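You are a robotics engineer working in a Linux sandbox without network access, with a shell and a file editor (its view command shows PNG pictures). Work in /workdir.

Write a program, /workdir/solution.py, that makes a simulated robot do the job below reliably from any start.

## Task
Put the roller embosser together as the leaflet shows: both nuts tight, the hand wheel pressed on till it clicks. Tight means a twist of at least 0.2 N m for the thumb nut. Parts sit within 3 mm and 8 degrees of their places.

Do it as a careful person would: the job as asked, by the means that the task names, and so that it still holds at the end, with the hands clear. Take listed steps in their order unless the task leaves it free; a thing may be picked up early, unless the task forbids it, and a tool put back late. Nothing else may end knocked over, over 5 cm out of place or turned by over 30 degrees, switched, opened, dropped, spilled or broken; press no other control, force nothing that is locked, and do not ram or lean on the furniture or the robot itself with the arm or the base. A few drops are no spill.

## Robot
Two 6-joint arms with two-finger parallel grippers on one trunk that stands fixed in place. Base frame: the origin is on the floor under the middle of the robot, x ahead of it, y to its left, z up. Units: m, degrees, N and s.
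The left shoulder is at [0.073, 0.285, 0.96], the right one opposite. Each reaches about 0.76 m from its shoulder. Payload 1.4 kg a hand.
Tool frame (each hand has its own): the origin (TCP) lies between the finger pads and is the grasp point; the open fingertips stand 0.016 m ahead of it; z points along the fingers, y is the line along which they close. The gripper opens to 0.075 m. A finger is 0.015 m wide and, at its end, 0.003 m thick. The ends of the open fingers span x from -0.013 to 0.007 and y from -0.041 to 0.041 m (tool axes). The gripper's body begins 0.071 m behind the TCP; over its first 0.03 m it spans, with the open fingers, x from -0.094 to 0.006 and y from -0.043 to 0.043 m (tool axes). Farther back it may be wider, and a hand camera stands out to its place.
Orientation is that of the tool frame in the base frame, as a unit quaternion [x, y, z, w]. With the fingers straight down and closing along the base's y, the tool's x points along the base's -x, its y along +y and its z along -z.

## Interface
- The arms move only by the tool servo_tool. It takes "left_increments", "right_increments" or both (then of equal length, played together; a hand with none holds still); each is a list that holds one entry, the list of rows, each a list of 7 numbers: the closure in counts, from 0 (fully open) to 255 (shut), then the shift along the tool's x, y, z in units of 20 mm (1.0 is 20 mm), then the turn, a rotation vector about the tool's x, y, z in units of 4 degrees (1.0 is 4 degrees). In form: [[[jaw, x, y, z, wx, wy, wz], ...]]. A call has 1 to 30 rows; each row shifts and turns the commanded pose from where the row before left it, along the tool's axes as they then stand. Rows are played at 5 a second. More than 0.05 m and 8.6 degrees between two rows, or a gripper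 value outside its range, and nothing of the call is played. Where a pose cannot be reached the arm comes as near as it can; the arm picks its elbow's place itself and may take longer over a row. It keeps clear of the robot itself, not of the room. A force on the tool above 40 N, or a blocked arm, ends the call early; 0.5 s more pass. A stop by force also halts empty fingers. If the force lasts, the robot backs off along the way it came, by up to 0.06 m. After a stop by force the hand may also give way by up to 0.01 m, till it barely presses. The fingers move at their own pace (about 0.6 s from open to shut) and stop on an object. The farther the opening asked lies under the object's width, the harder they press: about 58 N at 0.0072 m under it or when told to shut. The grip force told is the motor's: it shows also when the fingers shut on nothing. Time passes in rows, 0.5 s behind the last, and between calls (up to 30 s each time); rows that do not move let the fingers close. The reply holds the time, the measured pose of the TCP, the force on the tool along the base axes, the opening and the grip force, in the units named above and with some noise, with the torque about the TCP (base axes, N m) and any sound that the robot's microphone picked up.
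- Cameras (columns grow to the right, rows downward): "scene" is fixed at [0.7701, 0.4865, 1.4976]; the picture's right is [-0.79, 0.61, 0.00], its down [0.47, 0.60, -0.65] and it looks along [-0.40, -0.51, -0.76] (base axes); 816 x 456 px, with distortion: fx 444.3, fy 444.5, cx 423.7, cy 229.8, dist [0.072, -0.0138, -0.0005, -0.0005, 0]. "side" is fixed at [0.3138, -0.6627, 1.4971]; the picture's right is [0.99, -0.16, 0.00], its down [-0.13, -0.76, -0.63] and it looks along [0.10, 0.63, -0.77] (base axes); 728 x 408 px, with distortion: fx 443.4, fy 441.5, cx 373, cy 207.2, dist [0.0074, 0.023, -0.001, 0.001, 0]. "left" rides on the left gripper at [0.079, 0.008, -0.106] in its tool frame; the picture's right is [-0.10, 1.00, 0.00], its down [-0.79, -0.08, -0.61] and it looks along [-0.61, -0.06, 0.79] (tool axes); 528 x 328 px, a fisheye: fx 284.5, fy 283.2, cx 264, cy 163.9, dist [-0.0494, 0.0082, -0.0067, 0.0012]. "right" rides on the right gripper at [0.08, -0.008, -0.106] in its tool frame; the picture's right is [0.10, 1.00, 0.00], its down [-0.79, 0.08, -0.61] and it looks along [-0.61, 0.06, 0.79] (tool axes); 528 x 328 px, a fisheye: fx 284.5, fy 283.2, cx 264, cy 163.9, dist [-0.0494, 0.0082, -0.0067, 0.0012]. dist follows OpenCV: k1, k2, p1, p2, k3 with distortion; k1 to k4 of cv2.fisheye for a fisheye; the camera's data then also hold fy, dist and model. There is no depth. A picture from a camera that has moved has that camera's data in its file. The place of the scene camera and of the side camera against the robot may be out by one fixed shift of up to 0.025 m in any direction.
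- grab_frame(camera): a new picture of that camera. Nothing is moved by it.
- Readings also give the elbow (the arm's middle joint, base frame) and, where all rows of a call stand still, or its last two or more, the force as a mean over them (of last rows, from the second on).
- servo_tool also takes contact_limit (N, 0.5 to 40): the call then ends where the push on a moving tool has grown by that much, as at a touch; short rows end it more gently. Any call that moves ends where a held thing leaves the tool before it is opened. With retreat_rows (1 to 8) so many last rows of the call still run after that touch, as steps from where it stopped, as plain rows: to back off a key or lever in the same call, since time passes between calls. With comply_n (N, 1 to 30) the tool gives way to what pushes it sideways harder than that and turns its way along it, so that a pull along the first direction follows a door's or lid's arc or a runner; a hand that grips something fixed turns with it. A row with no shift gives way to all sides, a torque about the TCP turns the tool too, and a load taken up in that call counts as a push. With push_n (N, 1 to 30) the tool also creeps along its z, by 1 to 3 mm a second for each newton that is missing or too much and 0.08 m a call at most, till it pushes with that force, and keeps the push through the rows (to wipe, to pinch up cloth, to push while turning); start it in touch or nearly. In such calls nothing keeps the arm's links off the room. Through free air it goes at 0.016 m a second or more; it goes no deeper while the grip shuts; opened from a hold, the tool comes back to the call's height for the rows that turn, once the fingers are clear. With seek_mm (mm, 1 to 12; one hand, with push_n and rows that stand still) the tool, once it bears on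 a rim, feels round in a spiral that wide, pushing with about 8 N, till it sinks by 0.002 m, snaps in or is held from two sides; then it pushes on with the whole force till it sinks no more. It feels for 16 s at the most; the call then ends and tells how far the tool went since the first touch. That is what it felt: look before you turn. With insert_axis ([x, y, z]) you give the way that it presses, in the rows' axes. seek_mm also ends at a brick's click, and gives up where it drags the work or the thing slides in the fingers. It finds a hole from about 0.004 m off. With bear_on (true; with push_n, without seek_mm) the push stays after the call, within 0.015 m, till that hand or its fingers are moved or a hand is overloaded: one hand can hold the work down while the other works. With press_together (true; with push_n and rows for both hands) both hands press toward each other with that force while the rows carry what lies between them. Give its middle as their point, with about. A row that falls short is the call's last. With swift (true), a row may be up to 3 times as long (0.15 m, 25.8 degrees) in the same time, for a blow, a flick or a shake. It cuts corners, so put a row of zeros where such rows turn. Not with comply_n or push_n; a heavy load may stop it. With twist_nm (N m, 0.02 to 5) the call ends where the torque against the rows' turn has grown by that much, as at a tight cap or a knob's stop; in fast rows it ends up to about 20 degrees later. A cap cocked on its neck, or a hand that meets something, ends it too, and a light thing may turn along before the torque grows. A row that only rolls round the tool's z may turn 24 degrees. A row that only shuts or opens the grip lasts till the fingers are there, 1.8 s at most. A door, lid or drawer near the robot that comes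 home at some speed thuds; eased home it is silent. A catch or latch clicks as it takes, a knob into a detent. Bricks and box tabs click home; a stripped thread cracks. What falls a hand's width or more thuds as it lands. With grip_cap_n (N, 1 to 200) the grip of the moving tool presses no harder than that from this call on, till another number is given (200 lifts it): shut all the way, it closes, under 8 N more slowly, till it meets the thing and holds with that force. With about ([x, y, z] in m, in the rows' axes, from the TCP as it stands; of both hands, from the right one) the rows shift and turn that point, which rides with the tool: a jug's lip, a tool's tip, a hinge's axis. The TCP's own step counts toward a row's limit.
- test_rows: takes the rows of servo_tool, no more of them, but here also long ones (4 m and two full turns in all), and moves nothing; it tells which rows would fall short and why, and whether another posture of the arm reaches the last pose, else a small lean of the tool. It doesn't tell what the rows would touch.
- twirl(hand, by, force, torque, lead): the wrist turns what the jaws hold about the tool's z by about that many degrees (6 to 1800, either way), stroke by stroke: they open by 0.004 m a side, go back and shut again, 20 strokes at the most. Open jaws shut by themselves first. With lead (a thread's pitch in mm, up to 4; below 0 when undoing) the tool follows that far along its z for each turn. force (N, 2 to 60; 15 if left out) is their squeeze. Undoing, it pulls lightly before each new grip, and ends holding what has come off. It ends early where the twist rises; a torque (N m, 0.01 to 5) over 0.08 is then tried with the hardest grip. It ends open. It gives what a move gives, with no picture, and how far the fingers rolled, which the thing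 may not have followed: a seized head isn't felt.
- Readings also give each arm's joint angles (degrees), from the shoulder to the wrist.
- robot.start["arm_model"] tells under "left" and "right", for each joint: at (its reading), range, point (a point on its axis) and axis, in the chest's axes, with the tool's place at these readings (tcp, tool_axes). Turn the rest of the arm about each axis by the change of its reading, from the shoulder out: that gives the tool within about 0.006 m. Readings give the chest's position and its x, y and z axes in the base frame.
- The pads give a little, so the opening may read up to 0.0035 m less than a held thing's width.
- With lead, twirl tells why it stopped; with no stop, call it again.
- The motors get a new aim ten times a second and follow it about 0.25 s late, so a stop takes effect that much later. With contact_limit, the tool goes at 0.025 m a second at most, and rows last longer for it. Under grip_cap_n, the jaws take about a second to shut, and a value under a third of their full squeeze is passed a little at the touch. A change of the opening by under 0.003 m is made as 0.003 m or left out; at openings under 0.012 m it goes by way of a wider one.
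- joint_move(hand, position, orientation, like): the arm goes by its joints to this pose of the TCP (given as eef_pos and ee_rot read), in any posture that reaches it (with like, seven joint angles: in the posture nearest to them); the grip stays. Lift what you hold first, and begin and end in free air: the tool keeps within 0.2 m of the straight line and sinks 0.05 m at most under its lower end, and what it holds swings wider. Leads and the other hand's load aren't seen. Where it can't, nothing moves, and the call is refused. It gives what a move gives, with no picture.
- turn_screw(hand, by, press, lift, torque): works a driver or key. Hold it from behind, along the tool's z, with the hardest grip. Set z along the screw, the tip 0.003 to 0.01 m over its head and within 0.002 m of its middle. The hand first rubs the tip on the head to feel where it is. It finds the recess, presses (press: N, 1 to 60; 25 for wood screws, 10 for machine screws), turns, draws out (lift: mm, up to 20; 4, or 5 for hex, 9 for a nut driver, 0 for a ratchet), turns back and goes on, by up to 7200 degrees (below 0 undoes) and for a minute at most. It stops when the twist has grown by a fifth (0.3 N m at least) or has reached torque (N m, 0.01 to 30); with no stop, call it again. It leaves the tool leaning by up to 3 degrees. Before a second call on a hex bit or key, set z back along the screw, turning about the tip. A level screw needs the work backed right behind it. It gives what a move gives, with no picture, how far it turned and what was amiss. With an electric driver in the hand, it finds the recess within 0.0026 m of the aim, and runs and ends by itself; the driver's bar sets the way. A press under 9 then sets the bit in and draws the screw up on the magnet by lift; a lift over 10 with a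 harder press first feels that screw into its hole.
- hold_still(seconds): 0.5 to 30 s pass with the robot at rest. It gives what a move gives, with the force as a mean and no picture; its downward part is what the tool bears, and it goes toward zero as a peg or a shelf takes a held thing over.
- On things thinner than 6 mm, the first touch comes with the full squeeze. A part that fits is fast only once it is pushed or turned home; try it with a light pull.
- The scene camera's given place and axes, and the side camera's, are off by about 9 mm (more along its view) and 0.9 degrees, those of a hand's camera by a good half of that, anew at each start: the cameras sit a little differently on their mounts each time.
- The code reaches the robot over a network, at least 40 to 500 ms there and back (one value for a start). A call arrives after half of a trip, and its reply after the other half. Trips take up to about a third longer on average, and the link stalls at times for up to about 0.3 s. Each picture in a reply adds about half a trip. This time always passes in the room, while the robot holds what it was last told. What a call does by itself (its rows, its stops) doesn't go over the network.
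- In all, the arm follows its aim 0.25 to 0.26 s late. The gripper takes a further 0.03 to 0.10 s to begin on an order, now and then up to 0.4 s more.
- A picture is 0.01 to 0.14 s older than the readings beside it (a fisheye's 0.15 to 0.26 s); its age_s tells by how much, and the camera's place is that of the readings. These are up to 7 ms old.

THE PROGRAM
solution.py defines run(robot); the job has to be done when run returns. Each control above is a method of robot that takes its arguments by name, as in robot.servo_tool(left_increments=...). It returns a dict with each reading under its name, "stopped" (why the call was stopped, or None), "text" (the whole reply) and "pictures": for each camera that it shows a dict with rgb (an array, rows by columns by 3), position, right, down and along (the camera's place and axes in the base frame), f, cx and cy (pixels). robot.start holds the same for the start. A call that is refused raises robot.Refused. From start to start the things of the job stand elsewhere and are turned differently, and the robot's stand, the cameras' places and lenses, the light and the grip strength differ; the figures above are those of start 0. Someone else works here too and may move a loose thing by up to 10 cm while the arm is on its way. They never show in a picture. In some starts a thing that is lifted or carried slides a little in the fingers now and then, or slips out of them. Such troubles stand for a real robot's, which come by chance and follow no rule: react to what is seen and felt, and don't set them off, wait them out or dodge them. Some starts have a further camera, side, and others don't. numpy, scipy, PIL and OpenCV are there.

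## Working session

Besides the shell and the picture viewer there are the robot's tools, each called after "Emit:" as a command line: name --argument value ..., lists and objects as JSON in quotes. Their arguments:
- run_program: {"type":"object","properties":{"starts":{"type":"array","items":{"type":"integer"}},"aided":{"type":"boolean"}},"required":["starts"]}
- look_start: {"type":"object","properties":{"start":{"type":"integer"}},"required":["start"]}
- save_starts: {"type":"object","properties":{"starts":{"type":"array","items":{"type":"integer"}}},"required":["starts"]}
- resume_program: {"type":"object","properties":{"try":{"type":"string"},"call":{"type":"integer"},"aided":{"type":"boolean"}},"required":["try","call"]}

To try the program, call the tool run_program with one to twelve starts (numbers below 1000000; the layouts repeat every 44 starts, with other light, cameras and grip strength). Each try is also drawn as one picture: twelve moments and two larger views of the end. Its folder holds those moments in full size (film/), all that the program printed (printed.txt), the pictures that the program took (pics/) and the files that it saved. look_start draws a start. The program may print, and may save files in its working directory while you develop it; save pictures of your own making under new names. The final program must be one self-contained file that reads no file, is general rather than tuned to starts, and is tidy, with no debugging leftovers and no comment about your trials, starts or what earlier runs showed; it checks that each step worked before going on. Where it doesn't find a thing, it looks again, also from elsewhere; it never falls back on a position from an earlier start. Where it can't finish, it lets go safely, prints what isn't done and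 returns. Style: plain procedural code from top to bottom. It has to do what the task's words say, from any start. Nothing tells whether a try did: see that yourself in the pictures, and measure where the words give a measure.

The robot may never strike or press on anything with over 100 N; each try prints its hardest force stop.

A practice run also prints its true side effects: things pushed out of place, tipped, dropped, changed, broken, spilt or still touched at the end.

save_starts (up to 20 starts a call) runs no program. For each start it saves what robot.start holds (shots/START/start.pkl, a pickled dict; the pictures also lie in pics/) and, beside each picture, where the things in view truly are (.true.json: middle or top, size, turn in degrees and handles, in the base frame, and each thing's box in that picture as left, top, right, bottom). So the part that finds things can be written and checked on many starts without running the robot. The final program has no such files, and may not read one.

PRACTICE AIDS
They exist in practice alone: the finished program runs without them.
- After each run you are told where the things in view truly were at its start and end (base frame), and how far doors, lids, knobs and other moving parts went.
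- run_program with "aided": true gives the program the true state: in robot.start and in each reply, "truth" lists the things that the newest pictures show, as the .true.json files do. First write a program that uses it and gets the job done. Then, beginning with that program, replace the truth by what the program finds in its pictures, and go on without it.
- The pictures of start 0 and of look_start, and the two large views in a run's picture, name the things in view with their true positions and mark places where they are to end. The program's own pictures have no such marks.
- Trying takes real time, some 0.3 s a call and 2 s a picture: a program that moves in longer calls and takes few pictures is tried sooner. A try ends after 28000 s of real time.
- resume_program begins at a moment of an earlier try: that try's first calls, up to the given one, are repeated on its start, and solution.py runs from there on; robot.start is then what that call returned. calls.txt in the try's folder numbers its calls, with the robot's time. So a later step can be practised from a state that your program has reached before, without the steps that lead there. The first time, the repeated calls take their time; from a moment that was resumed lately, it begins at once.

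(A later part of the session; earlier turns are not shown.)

```bash
cd /workdir && cat src/e_fit.py src/f_find.py src/g_detect.py
```

```text
# ---------------------------------------------------------------- fitting shapes to the views

def spread_of(metres, degrees, axes=np.eye(3)):
    """The covariance of a pose that is known so well along and about the given axes."""
    both = np.kron(np.eye(2), axes)
    return both @ np.diag(np.r_[np.ones(3) * metres, np.radians(np.ones(3) * degrees)] ** 2) @ both.T


def make_thing(kind, where, spread=None):
    return {"kind": kind, "shape": SHAPES[kind], "pose": where, "spread": spread, "seat": None, "unsure": False}


STAND = make_thing("stand", np.eye(4))


def make_view(arm, picture, opening):
    view = {"rgb": picture["rgb"], "lens": {key: picture[key] for key in ("f", "fy", "cx", "cy", "dist")}, "arm": arm,
            "opening": opening, "read": given_pose(picture) @ inverse(arm["given mount"]), **edge_images(picture["rgb"])}
    view["camera"] = expected_camera(view)
    return view


def expected_camera(view, step=np.zeros(14)):
    arm = view["arm"]
    return true_tool(arm, view["read"], arm["error"] + step) @ arm["mount"]


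def hidden(view, points, others):
    """Which points the gripper or one of the other things covers."""
    mount, eye = view["arm"]["mount"], view["camera"][:3, 3]
    in_tool = apply(mount @ inverse(view["camera"]), points)
    covered = blocked(gripper_shape(view["opening"])["pieces"][:7], in_tool, mount[:3, 3], 0.7 * MM, 1.2 * MM)
    lines = unit(points - eye)
    for other in list(others) + [STAND] * int(eye[0] < 0.17):
        near = (np.linalg.norm(np.cross(lines, other["pose"][:3, 3] - eye), axis=1) < other["shape"]["radius"] + MM) & ~covered
        if near.any() and other["kind"] != "mat":
            back = inverse(other["pose"])
            covered[near] = blocked(other["shape"]["pieces"], apply(back, points[near]), apply(back, eye), 0.4 * MM, 1.5 * MM)
    return covered


def visible_outline(view, thing, others):
    """The points and tangents, in the thing's frame, of the edges that the view can show."""
    where = inverse(view["camera"]) @ thing["pose"]
    points, tangents = outline(thing["shape"], inverse(where)[:3, 3])
    keep = in_picture(view, project(view["lens"], apply(where, points)), -20)
    keep[keep] = ~hidden(view, apply(thing["pose"], points[keep]), [other for other in others if other is not thing])
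    return points[keep], tangents[keep]


def edges_of(view, thing, points, tangents):
    return drawn_edges(view, inverse(view["camera"]) @ thing["pose"], points, tangents, thing["shape"]["step"])


def edge_terms(view, edges, reach):
    """How far each edge point has to move, its weight, and how well the picture already bears it out."""
    offsets, sure = match_edges(view, edges, reach)
    weights = 0.5 * sure * edges["length"] / (1 + (offsets / (0.3 * reach)) ** 2) ** 2
    return offsets, weights, sure * np.exp(-0.5 * (offsets / 0.8) ** 2)


def adjust(views, things, reaches, others=(), cameras=None, learn=()):
    """Moves the things, the cameras (if their spread is given) and the errors of the arms in learn till the edges fit.

    Each thing gets the spread of the fit, the length of its edges in view (pixels) and the share of them that is borne out."""
    first_camera, first_arm = 6 * len(things), 6 * (len(things) + len(views))
    priors = [(thing.get("expected", thing["pose"]), np.linalg.inv(thing["spread"])) for thing in things]
    errors, outlines = [arm["error"] for arm in learn], {}
    for turn_number, reach in enumerate(reaches):
        size = first_arm + 14 * len(learn)
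        matrix, pull = np.eye(size) * 1e-6, np.zeros(size)

        def add(columns, slopes, weights, wanted):
            weighted = slopes.T * weights if weights.ndim == 1 else slopes.T @ weights
            matrix[np.ix_(columns, columns)] += weighted @ slopes
            pull[columns] += weighted @ wanted

        for j, thing in enumerate(things):
            own = np.arange(6 * j, 6 * j + 6)
            add(own, np.eye(6), priors[j][1], gap(thing["pose"], priors[j][0]))
            lengths, borne = 1e-9, 0.0
            for i, view in enumerate(views):
                if turn_number % 3 == 0:
                    outlines[i, j] = visible_outline(view, thing, others)
                edges = edges_of(view, thing, *outlines[i, j])
                if len(edges["points"]) > 5:
                    offsets, weights, agrees = edge_terms(view, edges, reach)
                    lengths, borne = lengths + edges["length"].sum(), borne + agrees @ edges["length"]
                    eye = view["camera"]
                    slopes, points = edges["slope"] @ eye[:3, :3].T, apply(eye, edges["points"])
                    slopes = np.c_[slopes, np.cross(points - thing["pose"][:3, 3], slopes), -slopes, -np.cross(points - eye[:3, 3], slopes)]
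                    columns = own if cameras is None else np.r_[own, first_camera + 6 * i + np.arange(6)]
                    add(columns, slopes[:, :len(columns)], weights, offsets)
            thing["seen"], thing["support"] = lengths, borne / lengths
        for i, view in enumerate(() if cameras is None else views):
            expected, columns, slopes = expected_camera(view), first_camera + 6 * i + np.arange(6), np.eye(6)
            for k, arm in enumerate(learn):
                if arm is view["arm"]:
                    columns = np.r_[columns, first_arm + 14 * k + np.arange(14)]
                    slopes = np.c_[slopes, np.transpose([gap(expected, expected_camera(view, step)) for step in np.eye(14) * 1e-4]) * -1e4]
            add(columns, slopes, np.linalg.inv(cameras), gap(view["camera"], expected))
        for k, arm in enumerate(learn):
            add(first_arm + 14 * k + np.arange(14), np.eye(14), arm["error weights"], errors[k] - arm["error"])
        spreads = np.linalg.inv(matrix)
        step = spreads @ pull
        for j, thing in enumerate(things):
            thing["pose"] = nudged(thing["pose"], step[6 * j:6 * j + 6])
            thing["fit spread"] = spreads[6 * j:6 * j + 6, 6 * j:6 * j + 6]
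        for i, view in enumerate(views):
            view["camera"] = nudged(view["camera"], step[first_camera + 6 * i:][:6])
        for k, arm in enumerate(learn):
            own = slice(first_arm + 14 * k, first_arm + 14 * k + 14)
            arm["error"], arm["fit weights"] = arm["error"] + step[own], np.linalg.inv(spreads[own, own])


def agreement(field, pixels, normals):
    """How well a line field bears out edges at these pixels (-1 to 1)."""
    found = sample(field, pixels)
    return found[..., 0] * (normals[..., 0] ** 2 - normals[..., 1] ** 2) + found[..., 1] * 2 * normals[..., 0] * normals[..., 1]


def find_mount(arm, views):
    """Finds where the camera sits on its hand from the fingers' outline. Returns the share of it that fits."""
    def edges_in(view, mount):
        return drawn_edges(view, inverse(mount), *finger_edges(view["opening"]), 0.8 * MM)

    mount = arm["given mount"]
    moves = np.stack(np.meshgrid(*[np.arange(-14, 14.1, 1.5) * MM] * 3), -1).reshape(-1, 3)
    scores = -np.linalg.norm(moves, axis=1)
    for view in views:
        edges = {key: values[::4] for key, values in edges_in(view, mount).items()}
        pixels = project(view["lens"], (edges["points"] - (moves @ mount[:3, :3])[:, None]).reshape(-1, 3))
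        scores = scores + agreement(line_field(view, 1.5), pixels.reshape(len(moves), -1, 2), edges["normals"]).mean(1)
    mount = shift(*moves[np.argmax(scores)]) @ mount
    for reach in (5, 4, 3, 3, 2, 2):
        matrix = np.linalg.inv(spread_of(6 * MM, 0.4))
        pull, support = matrix @ gap(mount, arm["given mount"]), []
        for view in views:
            edges = edges_in(view, mount)
            offsets, weights, agrees = edge_terms(view, edges, reach)
            slopes = -np.c_[edges["slope"] @ mount[:3, :3].T, np.cross(edges["points"], edges["slope"]) @ mount[:3, :3].T]
            matrix, pull = matrix + slopes.T * weights @ slopes / len(views), pull + slopes.T @ (weights * offsets) / len(views)
            support.append(agrees.mean())
        mount = nudged(mount, np.linalg.solve(matrix, pull))
    arm["mount"] = mount
    return max(support)


def thinned(edges, count):
    """So many of the edge points, evenly spread along the edges."""
    total = np.cumsum(edges["length"])
    chosen = np.searchsorted(total, spaced(0, total[-1], total[-1] / count))
    return {key: values[chosen] for key, values in edges.items()}


def search_step(shown, pivot, spread, count=700):
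    """The small step of things that best brings their edges onto the lines of the views. Shown holds views with edges."""
    rng, root, groups = np.random.default_rng(0), np.linalg.cholesky(spread), []
    for view, edges in shown:
        if edges["length"].sum() > 40:
            edges = thinned(edges, 120)
            drift = edges["drift"] @ view["camera"][:3, :3].T
            drift = np.dstack([drift, np.cross((apply(view["camera"], edges["points"]) - pivot)[:, None], drift)])
            groups.append((line_field(view, 2.0), edges, (drift @ root).reshape(-1, 6)))
    tries = np.vstack([np.zeros(6), rng.normal(size=(2 * count, 6))])
    for shrink in (0.5, 0.3, 0.18, 0.1, 0):
        scores = -0.004 * (tries ** 2).sum(1)
        for field, edges, drift in groups:
            scores += agreement(field, edges["pixels"] + (tries @ drift.T).reshape(len(tries), -1, 2), edges["normals"]).mean(1) / len(groups)
        best = tries[np.argsort(-scores)[:15]]
        tries = np.vstack([best, best[rng.integers(15, size=count // 2)] + shrink * rng.normal(size=(count // 2, 6))])
    return root @ best[0]


def search_camera(view, things, others, spread):
    """Roughly aligns a view's camera with things whose places are known. The spread is that of the tool."""
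    pivot = (view["camera"] @ inverse(view["arm"]["mount"]))[:3, 3]
    parts = [edges_of(view, thing, *visible_outline(view, thing, others)) for thing in things]
    edges = {key: np.concatenate([part[key] for part in parts]) for key in parts[0]}
    view["camera"] = nudged(view["camera"], -search_step([(view, edges)], pivot, spread), pivot)


def search_thing(views, thing, others):
    """Roughly aligns a thing with the views, within its spread."""
    shown = [(view, edges_of(view, thing, *visible_outline(view, thing, others))) for view in views]
    thing["pose"] = nudged(thing["pose"], search_step(shown, thing["pose"][:3, 3], thing["spread"]))


# ---------------------------------------------------------------- finding the mat

TABLE_GUESS = 0.75
CAMERA_SPREAD = spread_of(1.2 * MM, 0.3)


def on_plane(camera, lines, height):
    """Where a camera's sight lines meet a level plane."""
    lines = lines @ camera[:3, :3].T
    return camera[:3, 3] + lines * ((height - camera[2, 3]) / np.minimum(lines[:, 2], -0.02))[:, None]


def balanced(view):
    """The picture's colours as shares of the table top's."""
    return cv2.GaussianBlur(view["rgb"], (0, 0), 0.9) / view["arm"]["white"].astype(np.float32)


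def looks_green(colours):
    red, green, blue = np.moveaxis(colours, -1, 0)
    return (green > 1.15 * red) & (red > 0.42 * green) & (blue < 1.05 * green) & (green > 0.13) & (green < 0.65)


def table_samples(view):
    """A grid of pixels that may show the table, with their colours."""
    rows, columns = view["rgb"].shape[:2]
    pixels = np.stack(np.meshgrid(np.arange(2, columns, 3), np.arange(2, rows, 3)), -1).reshape(-1, 2)
    x, y, _ = on_plane(view["camera"], sight_lines(view["lens"], pixels), TABLE_GUESS).T
    pixels = pixels[(x > 0.08) & (x < 0.85) & (np.abs(y) < 0.75)]
    return pixels, cv2.GaussianBlur(view["rgb"], (0, 0), 1.0)[pixels[:, 1], pixels[:, 0]].astype(float)


def find_white(arm, views):
    """Takes the table top as this camera's white; where it is overexposed, goes by the mat."""
    colours = np.vstack([table_samples(view)[1] for view in views])
    least = colours.min(1)
    white = np.median(colours[(least > 0.45 * colours.max(1)) & (least > 0.5 * np.percentile(least, 95)) & (colours[:, 1] > 0.7 * colours[:, 0])], axis=0)
    green = looks_green(colours / white)
    if white.max() > 240 and green.sum() > 100:
        white = np.maximum(white, np.median(colours[green], axis=0) / (0.27, 0.40, 0.345))
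    arm["white"] = white


def find_mat(views):
    """A first pose of the mat and first tilts of the hands: green has to lie on the mat, and bare table beside it."""
    rng, groups = np.random.default_rng(0), []
    for view in views:
        pixels, colours = table_samples(view)
        colours = colours / view["arm"]["white"]
        mask = cv2.morphologyEx(looks_green(balanced(view)).astype(np.uint8), cv2.MORPH_OPEN, np.ones((5, 5)))
        green = mask[pixels[:, 1], pixels[:, 0]] > 0
        bare = (colours.min(1) > 0.65) & (colours.max(1) < 1.2 * colours.min(1))
        if green.sum() > 100:
            chosen = np.r_[rng.permutation(np.flatnonzero(green))[:900], rng.permutation(np.flatnonzero(bare))[:900]]
            groups.append((view, sight_lines(view["lens"], pixels[chosen]), np.where(green[chosen], 1.0, -0.5)))
    if not groups:
        return None
    arms = list({view["arm"]["hand"]: view["arm"] for view in views}.values())
    inner = (MAT_HALF - MAT_RIM / 2) * MM

    def misfit(values, softness):
        for k, arm in enumerate(arms):
            arm["error"] = usual_error(arm, values[4 + 3 * k:7 + 3 * k])
        found = [values[4:] / 0.05, [(values[2] - TABLE_GUESS) / 0.03]]
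        for view, lines, signs in groups:
            points = (on_plane(expected_camera(view), lines, values[2]) - values[:3]) @ spin(values[3] * Z)
            wrong = np.maximum((np.abs(points[:, :2]) - inner).max(1) * np.sign(signs), 0) / softness
            found.append(np.abs(signs) * wrong / np.sqrt(1 + wrong ** 2))
        return np.concatenate(found)

    middle = np.vstack([on_plane(view["camera"], lines[signs > 0], TABLE_GUESS) for view, lines, signs in groups])
    values = np.r_[np.percentile(middle[:, :2], (3, 97), axis=0).mean(0), TABLE_GUESS, np.zeros(1 + 3 * len(arms))]
    for softness in (0.04, 0.015, 0.006):
        values = least_squares(misfit, values, args=(softness,), x_scale=0.01, max_nfev=8, ftol=1e-3).x
    misfit(values, 1)
    for view in views:
        view["camera"] = expected_camera(view)
    return make_thing("mat", pose(spin(values[3] * Z), values[:3]), spread_of(0.03, (0.001, 0.001, 5)))


def align_with_mat(views, mat, arms):
    """Fits the mat, the cameras and the arms' errors to the edge of the green, in pictures that show no other edge near it."""
    plain = []
    for view in views:
        red = np.clip(balanced(view)[:, :, :1], 0.3, 0.7)
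        plain.append(dict(view, **edge_images((255 * np.dstack([red] * 3)).astype(np.uint8))))
        search_camera(plain[-1], [mat], [], spread_of(4 * MM, 1.5))
    for arm in arms:
        arm["error"] = usual_error(arm)
    adjust(plain, [mat], (4, 7, 6, 5, 4, 3, 3), [], CAMERA_SPREAD, arms)
    for view, fitted in zip(views, plain):
        view["camera"] = fitted["camera"]
< truncated lines 282-287 >
...0.2, 0.09, 0.4)),
           "pad": ((1.45, -0.15, -0.3), (0.33, 0.15, 0.7)), "half": ((0.16, -0.92, -0.3), (0.15, 0.3, 0.9)),
           "flower": ((0.19, -1.05, -0.1), (0.13, 0.32, 0.5)), "wheel": ((-1.3, -0.02, -0.6), (0.33, 0.12, 0.6)),
           "rubber": ((0.03, 0.0, -2.05), (0.14, 0.14, 0.45)), "double": ((0.02, -0.1, -0.5), (0.12, 0.14, 0.65)),
           "nut": ((-0.06, 0.09, 0.1), (0.08, 0.11, 0.5)), "feed": ((-0.04, 0.04, 0.3), (0.06, 0.07, 0.3)),
           "mat": ((-0.36, -0.16, -0.92), (0.09, 0.08, 0.32)), "wood": ((0.11, -0.3, -0.15), (0.07, 0.13, 0.3))}
# The ways a part can lie, each with the turn about the vertical after which it looks the same.
UPRIGHT, ON_SIDE, ON_END = np.eye(4), turn(Y, 90), turn(X, 90)
LIES = {"half": [(UPRIGHT, 180), (turn(X, 180), 180), (ON_SIDE, 360), (ON_END, 360)],
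        "double": [(UPRIGHT, 180), (ON_SIDE, 180), (ON_END, 180)], "pad": [(UPRIGHT, 180), (ON_SIDE, 180), (ON_END, 180)],
        "nut": [(UPRIGHT, 1), (ON_END, 180)], "wheel": [(UPRIGHT, 180), (ON_SIDE, 1)],
        "frame": [(UPRIGHT, 360)], "rubber": [(UPRIGHT, 360)], "flower": [(UPRIGHT, 180)],
        "bridge": [(UPRIGHT, 180)], "feed": [(UPRIGHT, 180)]}
# The share of its edges that the pictures have to bear out for a part to count as found.
LEAST_SUPPORT = {"frame": 0.27, "bridge": 0.36, "rubber": 0.23, "flower": 0.22, "feed": 0.36, "wheel": 0.33,
                 "pad": 0.33, "half": 0.33, "double": 0.38, "nut": 0.52}
STUB = np.outer(np.arange(96, 110), X) * MM
GRID = np.stack(np.meshgrid(np.arange(-204, 261, 4), np.arange(-580, 561, 4), [0], indexing="ij"), -1)[:, :, 0] * MM


def beyond_mat(cell, points):
    """How far outside the mat's edge the points lie, along the mat's x and y."""
    return np.abs(apply(inverse(cell["mat"]["pose"]), points)[..., :2]) - MAT_HALF * MM


def ground_height(cell, points):
    return cell["mat"]["pose"][2, 3] - MAT_THICKNESS * MM * (beyond_mat(cell, points).max(-1) > 0)


def resting(cell, kind, where):
    """The pose moved up or down till the part's lowest corners are on the ground."""
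    corners = apply(where, SHAPES[kind]["corners"])
    lowest = corners[:, 2].min()
    return shift(z=ground_height(cell, corners[corners[:, 2] < lowest + 1.5 * MM].mean(0)) - lowest) @ where


def bell(features, mean, scatter):
    return np.exp(-0.5 * np.square((features - np.float32(mean)) / np.float32(scatter)) @ np.ones(3, np.float32)) / np.float32(np.prod(scatter))


def study_colours(cell, view, sought=None):
    """Adds to a view its colour features, how likely each pixel is bare ground, and which pixels nothing known covers."""
    logs = np.log(balanced(view) + 0.04)
    features = np.dstack([logs[..., 0] - logs[..., 1], logs[..., 2] - logs[..., 1], logs.max(2)])
    features[view["rgb"].max(2) > 245, 1] *= 1.5
    rows, columns = logs.shape[:2]
    coarse = np.stack(np.meshgrid(np.arange(0.5, columns, 2), np.arange(0.5, rows, 2)), -1)
    view["rays"] = sight_lines(view["lens"], coarse)
    ground = on_plane(view["camera"], view["rays"], cell["mat"]["pose"][2, 3])
    outside = cv2.resize(beyond_mat(cell, ground).max(1).reshape(coarse.shape[:2]), (columns, rows))
    table, small = np.zeros(3, np.float32), features[::4, ::4]
    for scatter in ((0.08, 0.08, 0.35), (0.04, 0.05, 0.15)):
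        weights = (bell(small, table, scatter) * (outside[::4, ::4] > 0))[:, :, None] + np.float32(1e-3)
        table = cv2.GaussianBlur(small * weights, (0, 0), 6) / cv2.GaussianBlur(weights, (0, 0), 6)[:, :, None]
    view["features"] = features.astype(np.float16)
    view["ground"] = ((outside > -3 * MM) * bell(features, cv2.resize(table, (columns, rows)), (0.035, 0.045, 0.11))
                      + (outside < 3 * MM) * bell(features, *COLOURS["mat"])
                      + np.where(np.abs(outside + 3 * MM) < 8 * MM, 1, 0.03) * bell(features, *COLOURS["wood"])).astype(np.float32)
    view["open"] = np.ones(coarse.shape[:2], np.float32)
    cover(view, gripper_shape(view["opening"])["pieces"][:7], view["camera"] @ inverse(view["arm"]["mount"]), 0.2)
    for thing in [cell["rests"], STAND] + cell["things"]:
        if thing is not sought:
            cover(view, thing["shape"]["pieces"], thing["pose"], thing["shape"]["radius"])


def cover(view, pieces, where, radius):
    """Marks the pixels that show these convex pieces."""
    camera = inverse(where) @ view["camera"]
    rays = view["rays"] @ camera[:3, :3].T
    near = np.flatnonzero(np.linalg.norm(np.cross(rays, camera[:3, 3]), axis=1) < radius + 2 * MM)
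    view["open"].flat[near[blocked(pieces, camera[:3, 3] + rays[near], camera[:3, 3], 1.5 * MM)]] = 0


def evidence(view, kind):
    """For each pixel, from -1 (surely not the colour of this kind of part) to 1 (surely so)."""
    own = bell(view["features"].astype(np.float32), *COLOURS[kind])
    return cv2.morphologyEx((own - view["ground"] - 1) / (own + view["ground"] + 1), cv2.MORPH_OPEN, np.ones((3, 3)))


def openness(view, pixels):
    return sample(view["open"], pixels / 2 - 0.25) * in_picture(view, pixels)


def from_above(cell, views, images, height):
    """What the images show on the grid, at a height over the ground, and how well each place is seen."""
    points = apply(cell["mat"]["pose"], GRID.reshape(-1, 3))
    points[:, 2] = ground_height(cell, points) + height
    total, weights = 0, 1e-9
    for view, image in zip(views, images):
        local = apply(inverse(view["camera"]), points)
        pixels = project(view["lens"], local)
        weight = openness(view, pixels) * (0.3 / np.linalg.norm(local, axis=1)) ** 5
        total, weights = total + weight * sample(image, pixels), weights + weight
    return ((total - 0.02) / (weights + 0.02)).reshape(GRID.shape[:2]).astype(np.float32), weights.reshape(GRID.shape[:2])


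def orientations(kind):
    step = 15 if SHAPES[kind]["radius"] < 0.04 else 4
    return [turn(Z, yaw) @ lie for lie, period in LIES[kind] for yaw in range(0, period, step)]


def likely_places(cell, views, images, kind, count):
    """Places where a patch has the part's colour and outline from above, each with the orientations that suit it."""
    shape, turns = SHAPES[kind], orientations(kind)
    above = from_above(cell, views, images, {"double": 20, "wheel": 24, "rubber": 18, "flower": 18}.get(kind, 10) * MM)[0]
    if kind not in ("frame", "bridge"):
        length = 19 if shape["radius"] < 0.04 else 45
        above -= np.maximum(*[cv2.morphologyEx(above, cv2.MORPH_OPEN, np.ones(size)) for size in ((1, length), (length, 1))]) + 1
    half, scores = int(shape["radius"] / (4 * MM)) + 3, []
    skin = shape["skin"][np.abs(shape["skin"][:, 0]) < (0.05 if kind in ROLLERS else 1)]
    for where in turns:
        inside = np.zeros((2 * half + 1, 2 * half + 1), np.float32)
        inside[tuple((half + apply(where, skin)[:, :2] / (4 * MM)).round().astype(int).T)] = 1
        around = cv2.dilate(inside, np.ones((5, 5))) - inside
        scores.append(cv2.filter2D(above, -1, inside / inside.sum() - 0.4 * around / around.sum()).astype(np.float16))
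    scores = np.array(scores)
    best, places = scores.max(0).astype(float), []
    best[(GRID[..., 0] > 0.172) & (GRID[..., 1] > -0.36) & (GRID[..., 1] < 0.12 + 0.12 * (shape["radius"] < 0.04))] = -9
    while len(places) < count and best.max() > -0.45:
        row, column = np.unravel_index(best.argmax(), best.shape)
        local = scores[:, row, column]
        suited = local > local.max() - (0.16 if shape["radius"] > 0.04 else 9)
        turned = pose(cell["mat"]["pose"][:3, :3])
        places.append((apply(cell["mat"]["pose"], GRID[row, column]), [turned @ where for where, keep in zip(turns, suited) if keep]))
        best[np.linalg.norm(GRID - GRID[row, column], axis=2) < max(0.022, 0.4 * shape["radius"])] = -9
    return places


def best_views(views, place, count):
    """The numbers of the views that show a place best."""
    marks = []
    for view in views:
        local = apply(inverse(view["camera"]), place + 0.015 * np.array([X + Z, Z - X, Y + Z, Z - Y, Z]))
        marks.append(openness(view, project(view["lens"], local)).mean() ** 2 / np.linalg.norm(local[-1]) ** 2)
    return [k for k in np.argsort(marks)[::-1][:count] if marks[k] > 0.2 * max(marks)]


def rate_pose(view, field, image, kind, where, moves):
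    """How well edges and colour bear out a part at this pose plus each of the moves, and how much of it is in view."""
    shape, in_camera = SHAPES[kind], inverse(view["camera"]) @ where
    eye, moves = inverse(in_camera)[:3, 3], moves @ view["camera"][:3, :3]
    edges = drawn_edges(view, in_camera, *outline(shape, eye), shape["step"])
    if edges["length"].sum() < 30:
        return np.zeros(len(moves)), np.zeros(len(moves)), 0.0
    edges = thinned(edges, 48 if shape["radius"] < 0.04 else 120)
    weights = openness(view, edges["pixels"]) / len(edges["pixels"])
    lines = agreement(field, edges["pixels"] + np.einsum("nij,mj->mni", edges["drift"], moves), edges["normals"]) @ weights
    facing = (shape["normals"] * unit(eye - shape["skin"])).sum(1).clip(0)
    if kind in ROLLERS:
        facing *= np.abs(shape["skin"][:, 0]) < 0.049
    chosen = np.searchsorted(np.cumsum(facing), spaced(0, facing.sum(), facing.sum() / 40))
    pixels, slope = project(view["lens"], apply(in_camera, shape["skin"][chosen]), True)
    colour = sample(image, pixels + np.einsum("nij,mj->mni", slope, moves)) @ openness(view, pixels) / len(pixels)
    return lines, colour, weights.sum()


def leaning(cell, kind, place, turns):
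    """The orientations, and those that the part takes where it hangs over the edge of the mat."""
    beyond = beyond_mat(cell, place)
    if abs(beyond.max()) > 0.024 or SHAPES[kind]["radius"] > 0.04:
        return turns
    outward = cell["mat"]["pose"][:3, beyond.argmax()]
    axis = np.cross(Z, outward * np.sign(outward @ (place - cell["mat"]["pose"][:3, 3])))
    return turns + [turn(axis, tilt) @ where for tilt in (20, 31, 43) for where in turns if abs(where[2, 1]) < 0.5]


def settle(cell, views, thing, others, reaches=(3, 3, 2)):
    """Fits a part that lies on the ground; a part that comes out nearly level is fitted again as level."""
    kind = thing["kind"]
    raised, tilted = kind in ("bridge", "feed"), kind == "bridge" or np.abs(thing["pose"][2, :3]).max() < np.cos(np.radians(1))
    for _ in range(2):
        thing["spread"] = spread_of((4 * MM, 4 * MM, (5 if raised else 0.8) * MM), (6, 6, 8) if tilted else (0.3, 0.3, 8))
        adjust(views, [thing], reaches, others)
        axis = np.abs(thing["pose"][2, :3]).argmax()
        up = thing["pose"][:3, axis] * np.sign(thing["pose"][2, axis])
        if kind != "bridge" and angle_between(up, Z) < 7:
            thing["pose"], tilted = nudged(thing["pose"], np.r_[0, 0, 0, np.cross(up, Z)]), False
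        if _ == 0 and not raised:
            thing["pose"] = resting(cell, kind, thing["pose"])


def merit(thing):
    """The length of a fitted thing's edges that is borne out, less what chance would give."""
    return thing["seen"] * (thing["support"] - 0.24)


def bareness(views, points):
    """How much the views show of bare ground where these points are and just beside them."""
    total = 0.0
    for view in views:
        pixels = project(view["lens"], apply(inverse(view["camera"]), points))
        bare = cv2.erode(view["ground"] / (view["ground"] + 20), np.ones((3, 3)))
        total += (sample(bare, pixels) - 0.5) @ openness(view, pixels)
    return total


def with_groove(view, found, before):
    """The pose of a half bearing, turned over if need be: the wall of its groove shows dark red, its back doesn't."""
    eye = unit((inverse(found) @ view["camera"])[:3, 3])
    if abs(eye[0]) > 0.7:
        return found
    if abs(eye[2]) < 0.5 or abs(eye[1]) < 0.25 * abs(eye[2]):
        return found if found[:3, 2] @ before[:3, 2] > 0 else found @ turn(X, 180)
    facing = found if eye[2] > 0 else found @ turn(X, 180)
    top = np.array([[(x, y, 7) for x in range(-7, 8, 2)] for y in np.r_[-8.3, 8.3, -4.2:4.3:1.2]]) * MM
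    pixels = project(view["lens"], apply(inverse(view["camera"]) @ facing, top.reshape(-1, 3))).reshape(len(top), -1, 2)
    logs = np.log(sample(cv2.GaussianBlur(view["rgb"], (0, 0), 0.5).astype(np.float32), pixels) + 6)
    redness = np.median(logs[..., 0] - logs[..., 1], axis=1)
    return facing if (redness[2:-1] + redness[3:]).max() - redness[:2].sum() > 0.36 else facing @ turn(X, 180)


def fit_at(cell, views, images, kind, place, turns, others, reach=0.008):
    """The part near a place that suits the views best, with its mark, or None."""
    chosen = best_views(views, place, 3)
    if not chosen:
        return None
    views, images = [views[k] for k in chosen], [images[k] for k in chosen]
    nearness = min(np.linalg.norm(view["camera"][:3, 3] - place) for view in views)
    fields = [line_field(view, 1.6 if nearness > 0.22 else 2.2) for view in views]
    colour_weight = 0.08 if kind == "double" else 0.25
    heights = {"bridge": (0, 4, 8, 12), "feed": (0, 8)}.get(kind, (0,))
    moves = np.stack(np.meshgrid(*[np.arange(-reach, reach + 1e-6, 2 * MM)] * 2, np.array(heights) * MM), -1).reshape(-1, 3)

    def rate(where, steps):
        lines, colour, seen = zip(*[rate_pose(*shown, kind, where, steps) for shown in zip(views, fields, images)])
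        return sum(lines) / (sum(seen) + 0.1), sum(colour) / (sum(seen) + 0.1)

    guesses, fitted = [], []
    for where in leaning(cell, kind, place, turns):
        where = resting(cell, kind, shift(*place) @ where)
        lines, colour = rate(where, moves)
        marks = lines + colour_weight * colour
        guesses.append((marks.max(), shift(*moves[marks.argmax()]) @ where))
    for _, where in sorted(guesses, key=lambda guess: -guess[0])[:5]:
        thing = make_thing(kind, where, spread_of((3 * MM, 3 * MM, 4 * MM), (9, 5, 2)))
        if kind in ROLLERS + ("bridge",):
            thing["spread"] = spread_of((3 * MM, 3 * MM, 4 * MM), (10, 5, 2) if kind == "bridge" else (0.1, 0.3, 2), where[:3, :3])
            search_thing(views, thing, others)
        settle(cell, views, thing, others)
        thing["colour"] = rate(thing["pose"], np.zeros((1, 3)))[1][0]
        fitted.append(thing)
    best = max(fitted, key=lambda thing: merit(thing) / fitted[0]["seen"] + colour_weight * thing["colour"])
    if kind == "half":
        over = make_thing(kind, best["pose"] @ turn(X, 180))
        settle(cell, views, over, others)
        best = dict(max(best, over, key=merit), colour=best["colour"])
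    if kind == "rubber" and bareness(views, apply(best["pose"], STUB)) > bareness(views, apply(best["pose"], -STUB)):
        best["pose"] = best["pose"] @ turn(Z, 180)
        settle(cell, views, best, others)
    return best


def overlap(a, b):
    """Whether two parts would be in each other's place."""
    return (distance_to(b["shape"]["pieces"], apply(inverse(b["pose"]) @ a["pose"], a["shape"]["skin"])) < 0).mean() > 0.04
```

```bash
cd /workdir && cat src/h_robot.py src/j_survey.py
```

```text
# ---------------------------------------------------------------- moving the arms

def take_in(cell, reply):
    """Notes the readings of a reply. Returns whether the call ran to its end."""
    cell["reply"] = reply
    for arm in cell["arms"]:
        hand = arm["hand"]
        arm["read"] = pose(Rotation.from_quat(reply[hand + "_ee_rot"]).as_matrix(), reply[hand + "_eef_pos"])
        arm["opening"] = reply[hand + "_grip_width"]
        if arm["held"]:
            arm["held"]["pose"] = tool_now(arm) @ arm["in hand"]
    return not reply.get("stopped")


def tool_now(arm):
    """Where the tool truly is: by the arm's error, and by what the newest picture showed beyond that."""
    return nudged(true_tool(arm, arm["read"]), arm["beyond"])


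def reading_for(arm, tool):
    return tool_at(arm, read_joints(arm, nudged(tool, -arm["beyond"])))


def rows_through(arm, readings):
    steps = [inverse(a) @ b for a, b in zip([arm["aim"]] + readings, readings)]
    jaw = float(np.clip(255 * (1 - arm["asked"] / 0.075), 0, 255))
    return [[jaw] + (step[:3, 3] / 0.02).tolist() + (np.degrees(spin_of(step)) / 4).tolist() for step in steps]


def play(cell, paths, **options):
    """Commands arms through lists of poses, given as they are to read. Returns whether it ran to the end."""
    limits = (0.7, 25) if options.get("swift") else (0.24, 8.4)
    paths = [(arm, [step for a, b in zip([arm["aim"]] + readings, readings) for step in line(a, b, *limits)]) for arm, readings in paths]
    count = max(len(readings) for _, readings in paths)
    paths = [(arm, list(readings) + [readings[-1]] * (count - len(readings))) for arm, readings in paths]
    for first in range(0, count, 30):
        rows = {arm["hand"] + "_increments": [rows_through(arm, readings[first:first + 30])] for arm, readings in paths}
        finished = take_in(cell, cell["robot"].servo_tool(**rows, **options))
        for arm, readings in paths:
            arm["aim"] = readings[first:first + 30][-1] if finished else arm["read"]
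        if not finished:
            return False
    return True


def line(start, end, speed=0.1, degrees=6):
    """Poses a row apart on the straight way, at about that speed (m/s) and with at most so many degrees a row."""
    distance, angle = apart(start, end)
    count = int(max(distance / (0.2 * speed), angle / degrees)) + 1
    return [nudged(start, gap(start, end) * (k + 1) / count) for k in range(count)]


def move(cell, arm, tool, speed=0.1, rest=0, **options):
    readings = line(arm["aim"], reading_for(arm, tool), speed)
    return play(cell, [(arm, readings + readings[-1:] * rest)], **options)


def set_opening(cell, arm, opening, **options):
    arm["asked"] = opening
    return play(cell, [(arm, [arm["aim"]])], **options)


def take_view(cell, arm):
    reply = cell["robot"].grab_frame(camera=arm["hand"])
    return make_view(arm, reply["pictures"][arm["hand"]], arm["opening"])


def make_cell(robot):
    """The robot with its arms, the parts of the kit as far as they are known, and the fixed surroundings."""
    arms = [{"hand": hand, "held": None, "beyond": np.zeros(6)} for hand in ("left", "right")]
    cell = {"robot": robot, "arms": arms, "things": [], "grasps": {}}
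    take_in(cell, robot.start)
    for arm in arms:
        swing_axis = robot.start["arm_model"][arm["hand"]]["point"][0]
        arm["shoulder"] = np.array([swing_axis[0], swing_axis[1], 0]) + robot.start["chest position"][2] * Z
        arm["error"], arm["error weights"] = usual_error(arm), first_error_weights(arm)
        arm["given mount"] = arm["mount"] = inverse(arm["read"]) @ given_pose(robot.start["pictures"][arm["hand"]])
        arm["aim"], arm["asked"] = arm["read"], arm["opening"]
    cell["blank view"] = {"rgb": robot.start["pictures"]["left"]["rgb"], "lens": robot.start["pictures"]["left"]}
    return cell


def through_joints(arm, waypoints):
    """Poses a row apart while the joints go through these sets of readings, slowly at both ends."""
    waypoints = np.vstack([joints_at(arm, arm["aim"]), waypoints])
    places = np.linspace(0, len(waypoints) - 1, 4 * len(waypoints) + 5)
    fine = np.transpose([np.interp(places, np.arange(len(waypoints)), joint) for joint in waypoints.T])
    tools = tool_at(arm, fine)
    rows = np.cumsum([0] + [max(distance / 0.044, angle / 7.6, 1e-6) for distance, angle in map(apart, tools[:-1], tools[1:])])
    paces = np.ones(int(rows[-1] + 2.2))
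    paces[0] = paces[-1] = 0.4
    marks = np.cumsum(paces) / paces.sum() * rows[-1]
    return list(tool_at(arm, np.transpose([np.interp(marks, rows, joint) for joint in fine.T])))


def needed_lift(cell, arm, tool):
    """By how much the tool has to be raised for it, and what it holds, to pass safely over everything near it."""
    points = gripper_shape(arm["asked"])["points"][::3]
    if arm["held"]:
        points = np.vstack([points, apply(arm["in hand"], arm["held"]["shape"]["points"][::8])])
    points = apply(tool, points)
    on_mat = apply(inverse(cell["mat"]["pose"]), points)
    floor = np.full(len(points), 0.035 if cell["things"] else 0.125)
    before_leaflet = (on_mat[:, 1] > -0.40) & (on_mat[:, 1] < 0.17)
    floor = np.maximum(floor, before_leaflet * np.minimum(2 * (on_mat[:, 0] - 0.158), 0.28))
    floor = np.maximum(floor, (points[:, 0] < 0.172) * (0.88 - cell["mat"]["pose"][2, 3]))
    for thing in cell["things"]:
        if thing is not arm["held"]:
            corners = thing["shape"]["corners"]
            local = apply(inverse(thing["pose"]), points * (1, 1, 0) + thing["pose"][2, 3] * Z)
            near = np.linalg.norm(local - np.clip(local, corners.min(0), corners.max(0)), axis=1) < 0.035
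            floor = np.maximum(floor, near * (apply(thing["pose"], corners)[:, 2].max() - cell["mat"]["pose"][2, 3] + 0.014))
    return max((floor - on_mat[:, 2]).max(), 0.0)


def way_to(cell, arm, tool):
    """Poses a row apart: up as far as needed, over whatever lies between, and down to the tool pose."""
    start, end = joints_at(arm, tool_now(arm)), joints_at(arm, tool)
    tools = tool_at(arm, np.linspace(start, end, int(np.degrees(np.abs(end - start).max()) / 3.5) + 3))
    lifts = np.array([needed_lift(cell, arm, one) for one in tools])
    steps = np.abs(np.subtract.outer(np.arange(len(lifts)), np.arange(len(lifts))))
    lifts = (lifts - 0.012 * np.maximum(steps - 1, 0)).max(1)
    raised = [shift(z=lift) @ tools[0] for lift in np.arange(0.015, lifts[0], 0.015)]
    raised += [shift(z=lift) @ one for lift, one in zip(lifts, tools)]
    raised += [shift(z=lift) @ tool for lift in np.arange(0, lifts[-1] + 1e-6, 0.015)[::-1]]
    return through_joints(arm, within_limits(arm, np.array(raised)))


def within_limits(arm, tools):
    """The joint readings for these poses; a pose beyond the wrist's range is tipped about the fingertips."""
    highest = JOINT_HIGH[3] - max(joint_errors(arm["error"], np.radians([0, 30, 70, 80, 0, 0]))[3], 0) + np.radians(1)
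    for _ in range(6):
        joints = read_joints(arm, tools)
        tips = np.maximum(joints[:, 3] - highest, 0) + np.maximum(JOINT_LOW[2] - np.radians(2) - joints[:, 2], 0) / 2
        tools = np.array([nudged(one, np.r_[0, 0, 0, 0.6 * tip * np.sin(swing), -0.6 * tip * np.cos(swing), 0], apply(one, 0.016 * Z))
                          for one, tip, swing in zip(tools, np.minimum(tips, 0.3), joints[:, 0])])
    return np.clip(read_joints(arm, tools), JOINT_LOW - np.radians(3), JOINT_HIGH + np.radians(3))


def travel(cell, arm, tool, rest=1):
    """Takes the tool to a pose over whatever lies between. Returns whether it got there."""
    for _ in range(3):
        readings = way_to(cell, arm, tool)
        arm["beyond"] = np.zeros(6)
        finished = play(cell, [(arm, readings + readings[-1:] * rest)])
        distance, angle = apart(arm["aim"], arm["read"])
        if finished and distance < 0.02 and angle < 6:
            return True
        arm["aim"] = arm["read"]
    return False


def park_joints(arm):
    return np.radians([20 * np.sign(arm["shoulder"][1]), 0, 95, 76, 0, 0])


def park(cell, arm):
    tool = true_tool(arm, tool_at(arm, park_joints(arm)))
    if apart(tool_now(arm), tool)[0] > 0.02:
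        travel(cell, arm, tool, 0)


def other_arm(cell, arm):
    return cell["arms"][arm is cell["arms"][0]]


def viewpoint(cell, arm, spot, distance, aside=0, tilt=-10):
    """A tool pose from which the hand's camera sees the spot above the fingers, and what that pose costs."""
    ray = arm["mount"][:3, :3] @ unit(np.array([0, -0.3, 1]))
    headings, tilts = [grid.ravel() for grid in np.meshgrid(np.arange(-90, 91, 15), np.arange(-10, 51, 5))]
    rotations = Rotation.from_euler("ZY", np.c_[headings + heading(spot - arm["shoulder"]), -tilts], degrees=True).as_matrix() @ DOWN
    tools = np.array([pose(rotation, spot - rotation @ (arm["mount"][:3, 3] + distance * ray)) for rotation in rotations])
    costs = np.abs(tilts - tilt) + 0.4 * np.abs(headings - aside) + 30 * np.maximum(2 - joint_room(arm, tools), 0)
    costs += 3000 * np.maximum(0.16 - np.hypot(*(tools[:, :2, 3] - arm["shoulder"][:2]).T), 0)
    eyes = tools[:, :3, :3] @ arm["mount"][:3, 3] + tools[:, :3, 3]
    costs += 60 * blocked(STAND["shape"]["pieces"], eyes, spot - 0.05 * X)
    best = np.argsort(costs)[:12]
    lifts = np.array([needed_lift(cell, arm, tools[k]) for k in best])
    choice = np.argmin(costs[best] + 500 * lifts)
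    return shift(z=lifts[choice]) @ tools[best[choice]], costs[best[choice]]


# ---------------------------------------------------------------- surveying the table

NEARLY_SHUT = 0.014
SURVEY_SPOTS = {"left": [(-50, 270), (140, 330), (80, 60), (-110, 60)],
                "right": [(-110, -80), (60, -170), (-70, -270), (150, -400), (20, -440), (-120, -430)]}


class Trouble(Exception):
    """A step did not work; the message says which."""


def first_views(cell):
    """The pictures of the start and one from each arm's resting place. They tell how the cameras sit and where the mat is."""
    views = [make_view(arm, cell["robot"].start["pictures"][arm["hand"]], arm["opening"]) for arm in cell["arms"]]
    ways = []
    for arm in cell["arms"]:
        arm["asked"] = NEARLY_SHUT
        way = through_joints(arm, park_joints(arm))
        ways.append((arm, way + way[-1:]))
    play(cell, ways)
    return views + [take_view(cell, arm) for arm in cell["arms"]]


def view_of(cell, arm, spot, distance, aside=0):
    park(cell, other_arm(cell, arm))
    if not arm["held"]:
        arm["asked"] = NEARLY_SHUT
    travel(cell, arm, viewpoint(cell, arm, spot, distance, aside)[0])
    return take_view(cell, arm)


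def tour(cell, arm, aside=0):
    return [view_of(cell, arm, apply(cell["mat"]["pose"], (x * MM, y * MM, 0)), 0.29, aside) for x, y in SURVEY_SPOTS[arm["hand"]]]


def best_viewer(cell, spot):
    return min((arm for arm in cell["arms"] if not arm["held"]), key=lambda arm: np.linalg.norm(spot - arm["shoulder"]))


def align(cell, view, doubted=None):
    """Fits a view's camera to the mat and to the parts that lie where they are known to."""
    known = [dict(thing, spread=spread_of(0.7 * MM, 0.5)) for thing in [cell["mat"]] + cell["things"]
             if thing is not doubted and not (thing["seat"] and doubted is cell["frame"])]
    known = [thing for thing in known if np.linalg.norm(thing["pose"][:3, 3] - view["camera"][:3, 3]) < 0.25 + thing["shape"]["radius"]]
    search_camera(view, known, known, spread_of(2 * MM, 0.5))
    adjust([view], known, (3, 3, 2), known, CAMERA_SPREAD)
    view["match"] = sum(thing["seen"] * thing["support"] for thing in known) / sum(thing["seen"] for thing in known)
    view["arm"]["beyond"] = gap(true_tool(view["arm"], view["read"]), view["camera"] @ inverse(view["arm"]["mount"]))


def prepare(cell, view):
    align(cell, view)
    study_colours(cell, view)
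    return view


def missing(cell, kind):
    return COUNTS[kind] - sum(thing["kind"] == kind for thing in cell["things"])


def accept(cell, views, thing):
    """Adds a part to those known, if it is borne out and in no other's place."""
    if not thing or thing["seen"] < 60 or thing["support"] < LEAST_SUPPORT[thing["kind"]] or thing["colour"] < -0.55:
        return False
    if any(overlap(thing, other) for other in cell["things"]):
        return False
    if thing["kind"] in ("flower", "wheel") and thing["pose"][:3, 0] @ cell["mat"]["pose"][:3, 1] > 0:
        thing["pose"] = thing["pose"] @ turn(Z, 180)
    cell["things"].append(thing)
    for view in views:
        cover(view, thing["shape"]["pieces"], thing["pose"], thing["shape"]["radius"])
    return True


def find_parts(cell, views, kind, closer_looks=0):
    """Finds the missing parts of a kind in the views, taking so many closer views of places that are in doubt."""
    images = [evidence(view, kind) for view in views]
    for place, turns in likely_places(cell, views, images, kind, 2 * missing(cell, kind) + 3):
        taken = any(distance_to(thing["shape"]["pieces"], apply(inverse(thing["pose"]), place + 0.01 * Z)[None])[0] < 0.006 for thing in cell["things"])
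        if missing(cell, kind) and not taken:
            if closer_looks:
                distance = 0.19 if SHAPES[kind]["radius"] < 0.04 else 0.25
                views.append(prepare(cell, view_of(cell, best_viewer(cell, place), place, distance, 30)))
                images.append(evidence(views[-1], kind))
                closer_looks -= 1
            accept(cell, views, fit_at(cell, views, images, kind, place, turns, cell["things"], 0.02 if kind == "double" else 0.008))


def fit_together(cell, views):
    """Fits the mat, the parts, the cameras and the arms' errors to each other."""
    mat, things = cell["mat"], cell["things"]
    mat["spread"] = spread_of(4 * MM, (0.001, 0.001, 2))
    for thing in things:
        level = np.abs(thing["pose"][2, :3]).max() > np.cos(np.radians(0.5)) and thing["kind"] != "bridge"
        thing["spread"] = spread_of(4 * MM, (0.1, 0.1, 4) if level else 4)
    for arm in cell["arms"]:
        arm["error"] = usual_error(arm)
    adjust(views, [mat] + things, (4, 4, 3, 2, 2, 2), things, CAMERA_SPREAD, cell["arms"])
    cell["ground"], cell["rests"] = make_thing("ground", mat["pose"]), make_thing("rests", mat["pose"])
    cell["leaflet"] = make_thing("leaflet", mat["pose"] @ LEAFLET_ON_MAT)


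def study_views(cell, views):
    for arm in cell["arms"]:
        find_white(arm, [view for view in views if view["arm"] is arm])
    cell["mat"] = find_mat(views)
    align_with_mat(views, cell["mat"], cell["arms"])
    fit_together(cell, views)
    for view in views:
        study_colours(cell, view)
    for kind in COUNTS:
        find_parts(cell, views, kind)
        if kind in ("frame", "feed"):
            for view in views:
                search_camera(view, [cell["mat"]] + cell["things"], cell["things"], spread_of(4 * MM, 1.2))
            fit_together(cell, views)
    fit_together(cell, views)
    for arm in cell["arms"]:
        arm["error weights"] = 0.5 * (arm["fit weights"] + arm["error weights"])


def survey(cell):
    """Finds the mat and the parts, and learns by how much each arm's readings are out."""
    views = first_views(cell)
    for arm in cell["arms"]:
        own = [view for view in views if view["arm"] is arm]
        find_mount(arm, own)
        find_white(arm, own)
    cell["mat"] = find_mat(views)
    if not cell["mat"]:
        raise Trouble("the mat with the kit was not found")
    for arm in cell["arms"]:
        views += tour(cell, arm)
    study_views(cell, views)
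    for kind in COUNTS:
        if missing(cell, kind):
            find_parts(cell, views, kind, 3)
    if missing(cell, "frame"):
        search(cell, "frame")
    if missing(cell, "frame"):
        raise Trouble("the frame was not found")
    cell["frame"] = next(thing for thing in cell["things"] if thing["kind"] == "frame")


def search(cell, kind, near=None):
    """Looks for a missing part: round the place where it was, then over the whole table, each time from other sides."""
    for aside in (0, 40, -40):
        views = []
        if near is not None:
            views += [prepare(cell, view_of(cell, best_viewer(cell, near), near + offset * Y, 0.3, aside)) for offset in (0.04, -0.04)]
            find_parts(cell, views, kind, 0)
        if missing(cell, kind):
            views += [prepare(cell, view) for arm in cell["arms"] if not arm["held"] for view in tour(cell, arm, aside)]
            find_parts(cell, views, kind, 0)
        if missing(cell, kind):
            find_parts(cell, views, kind, 4)
        if not missing(cell, kind):
            return
```

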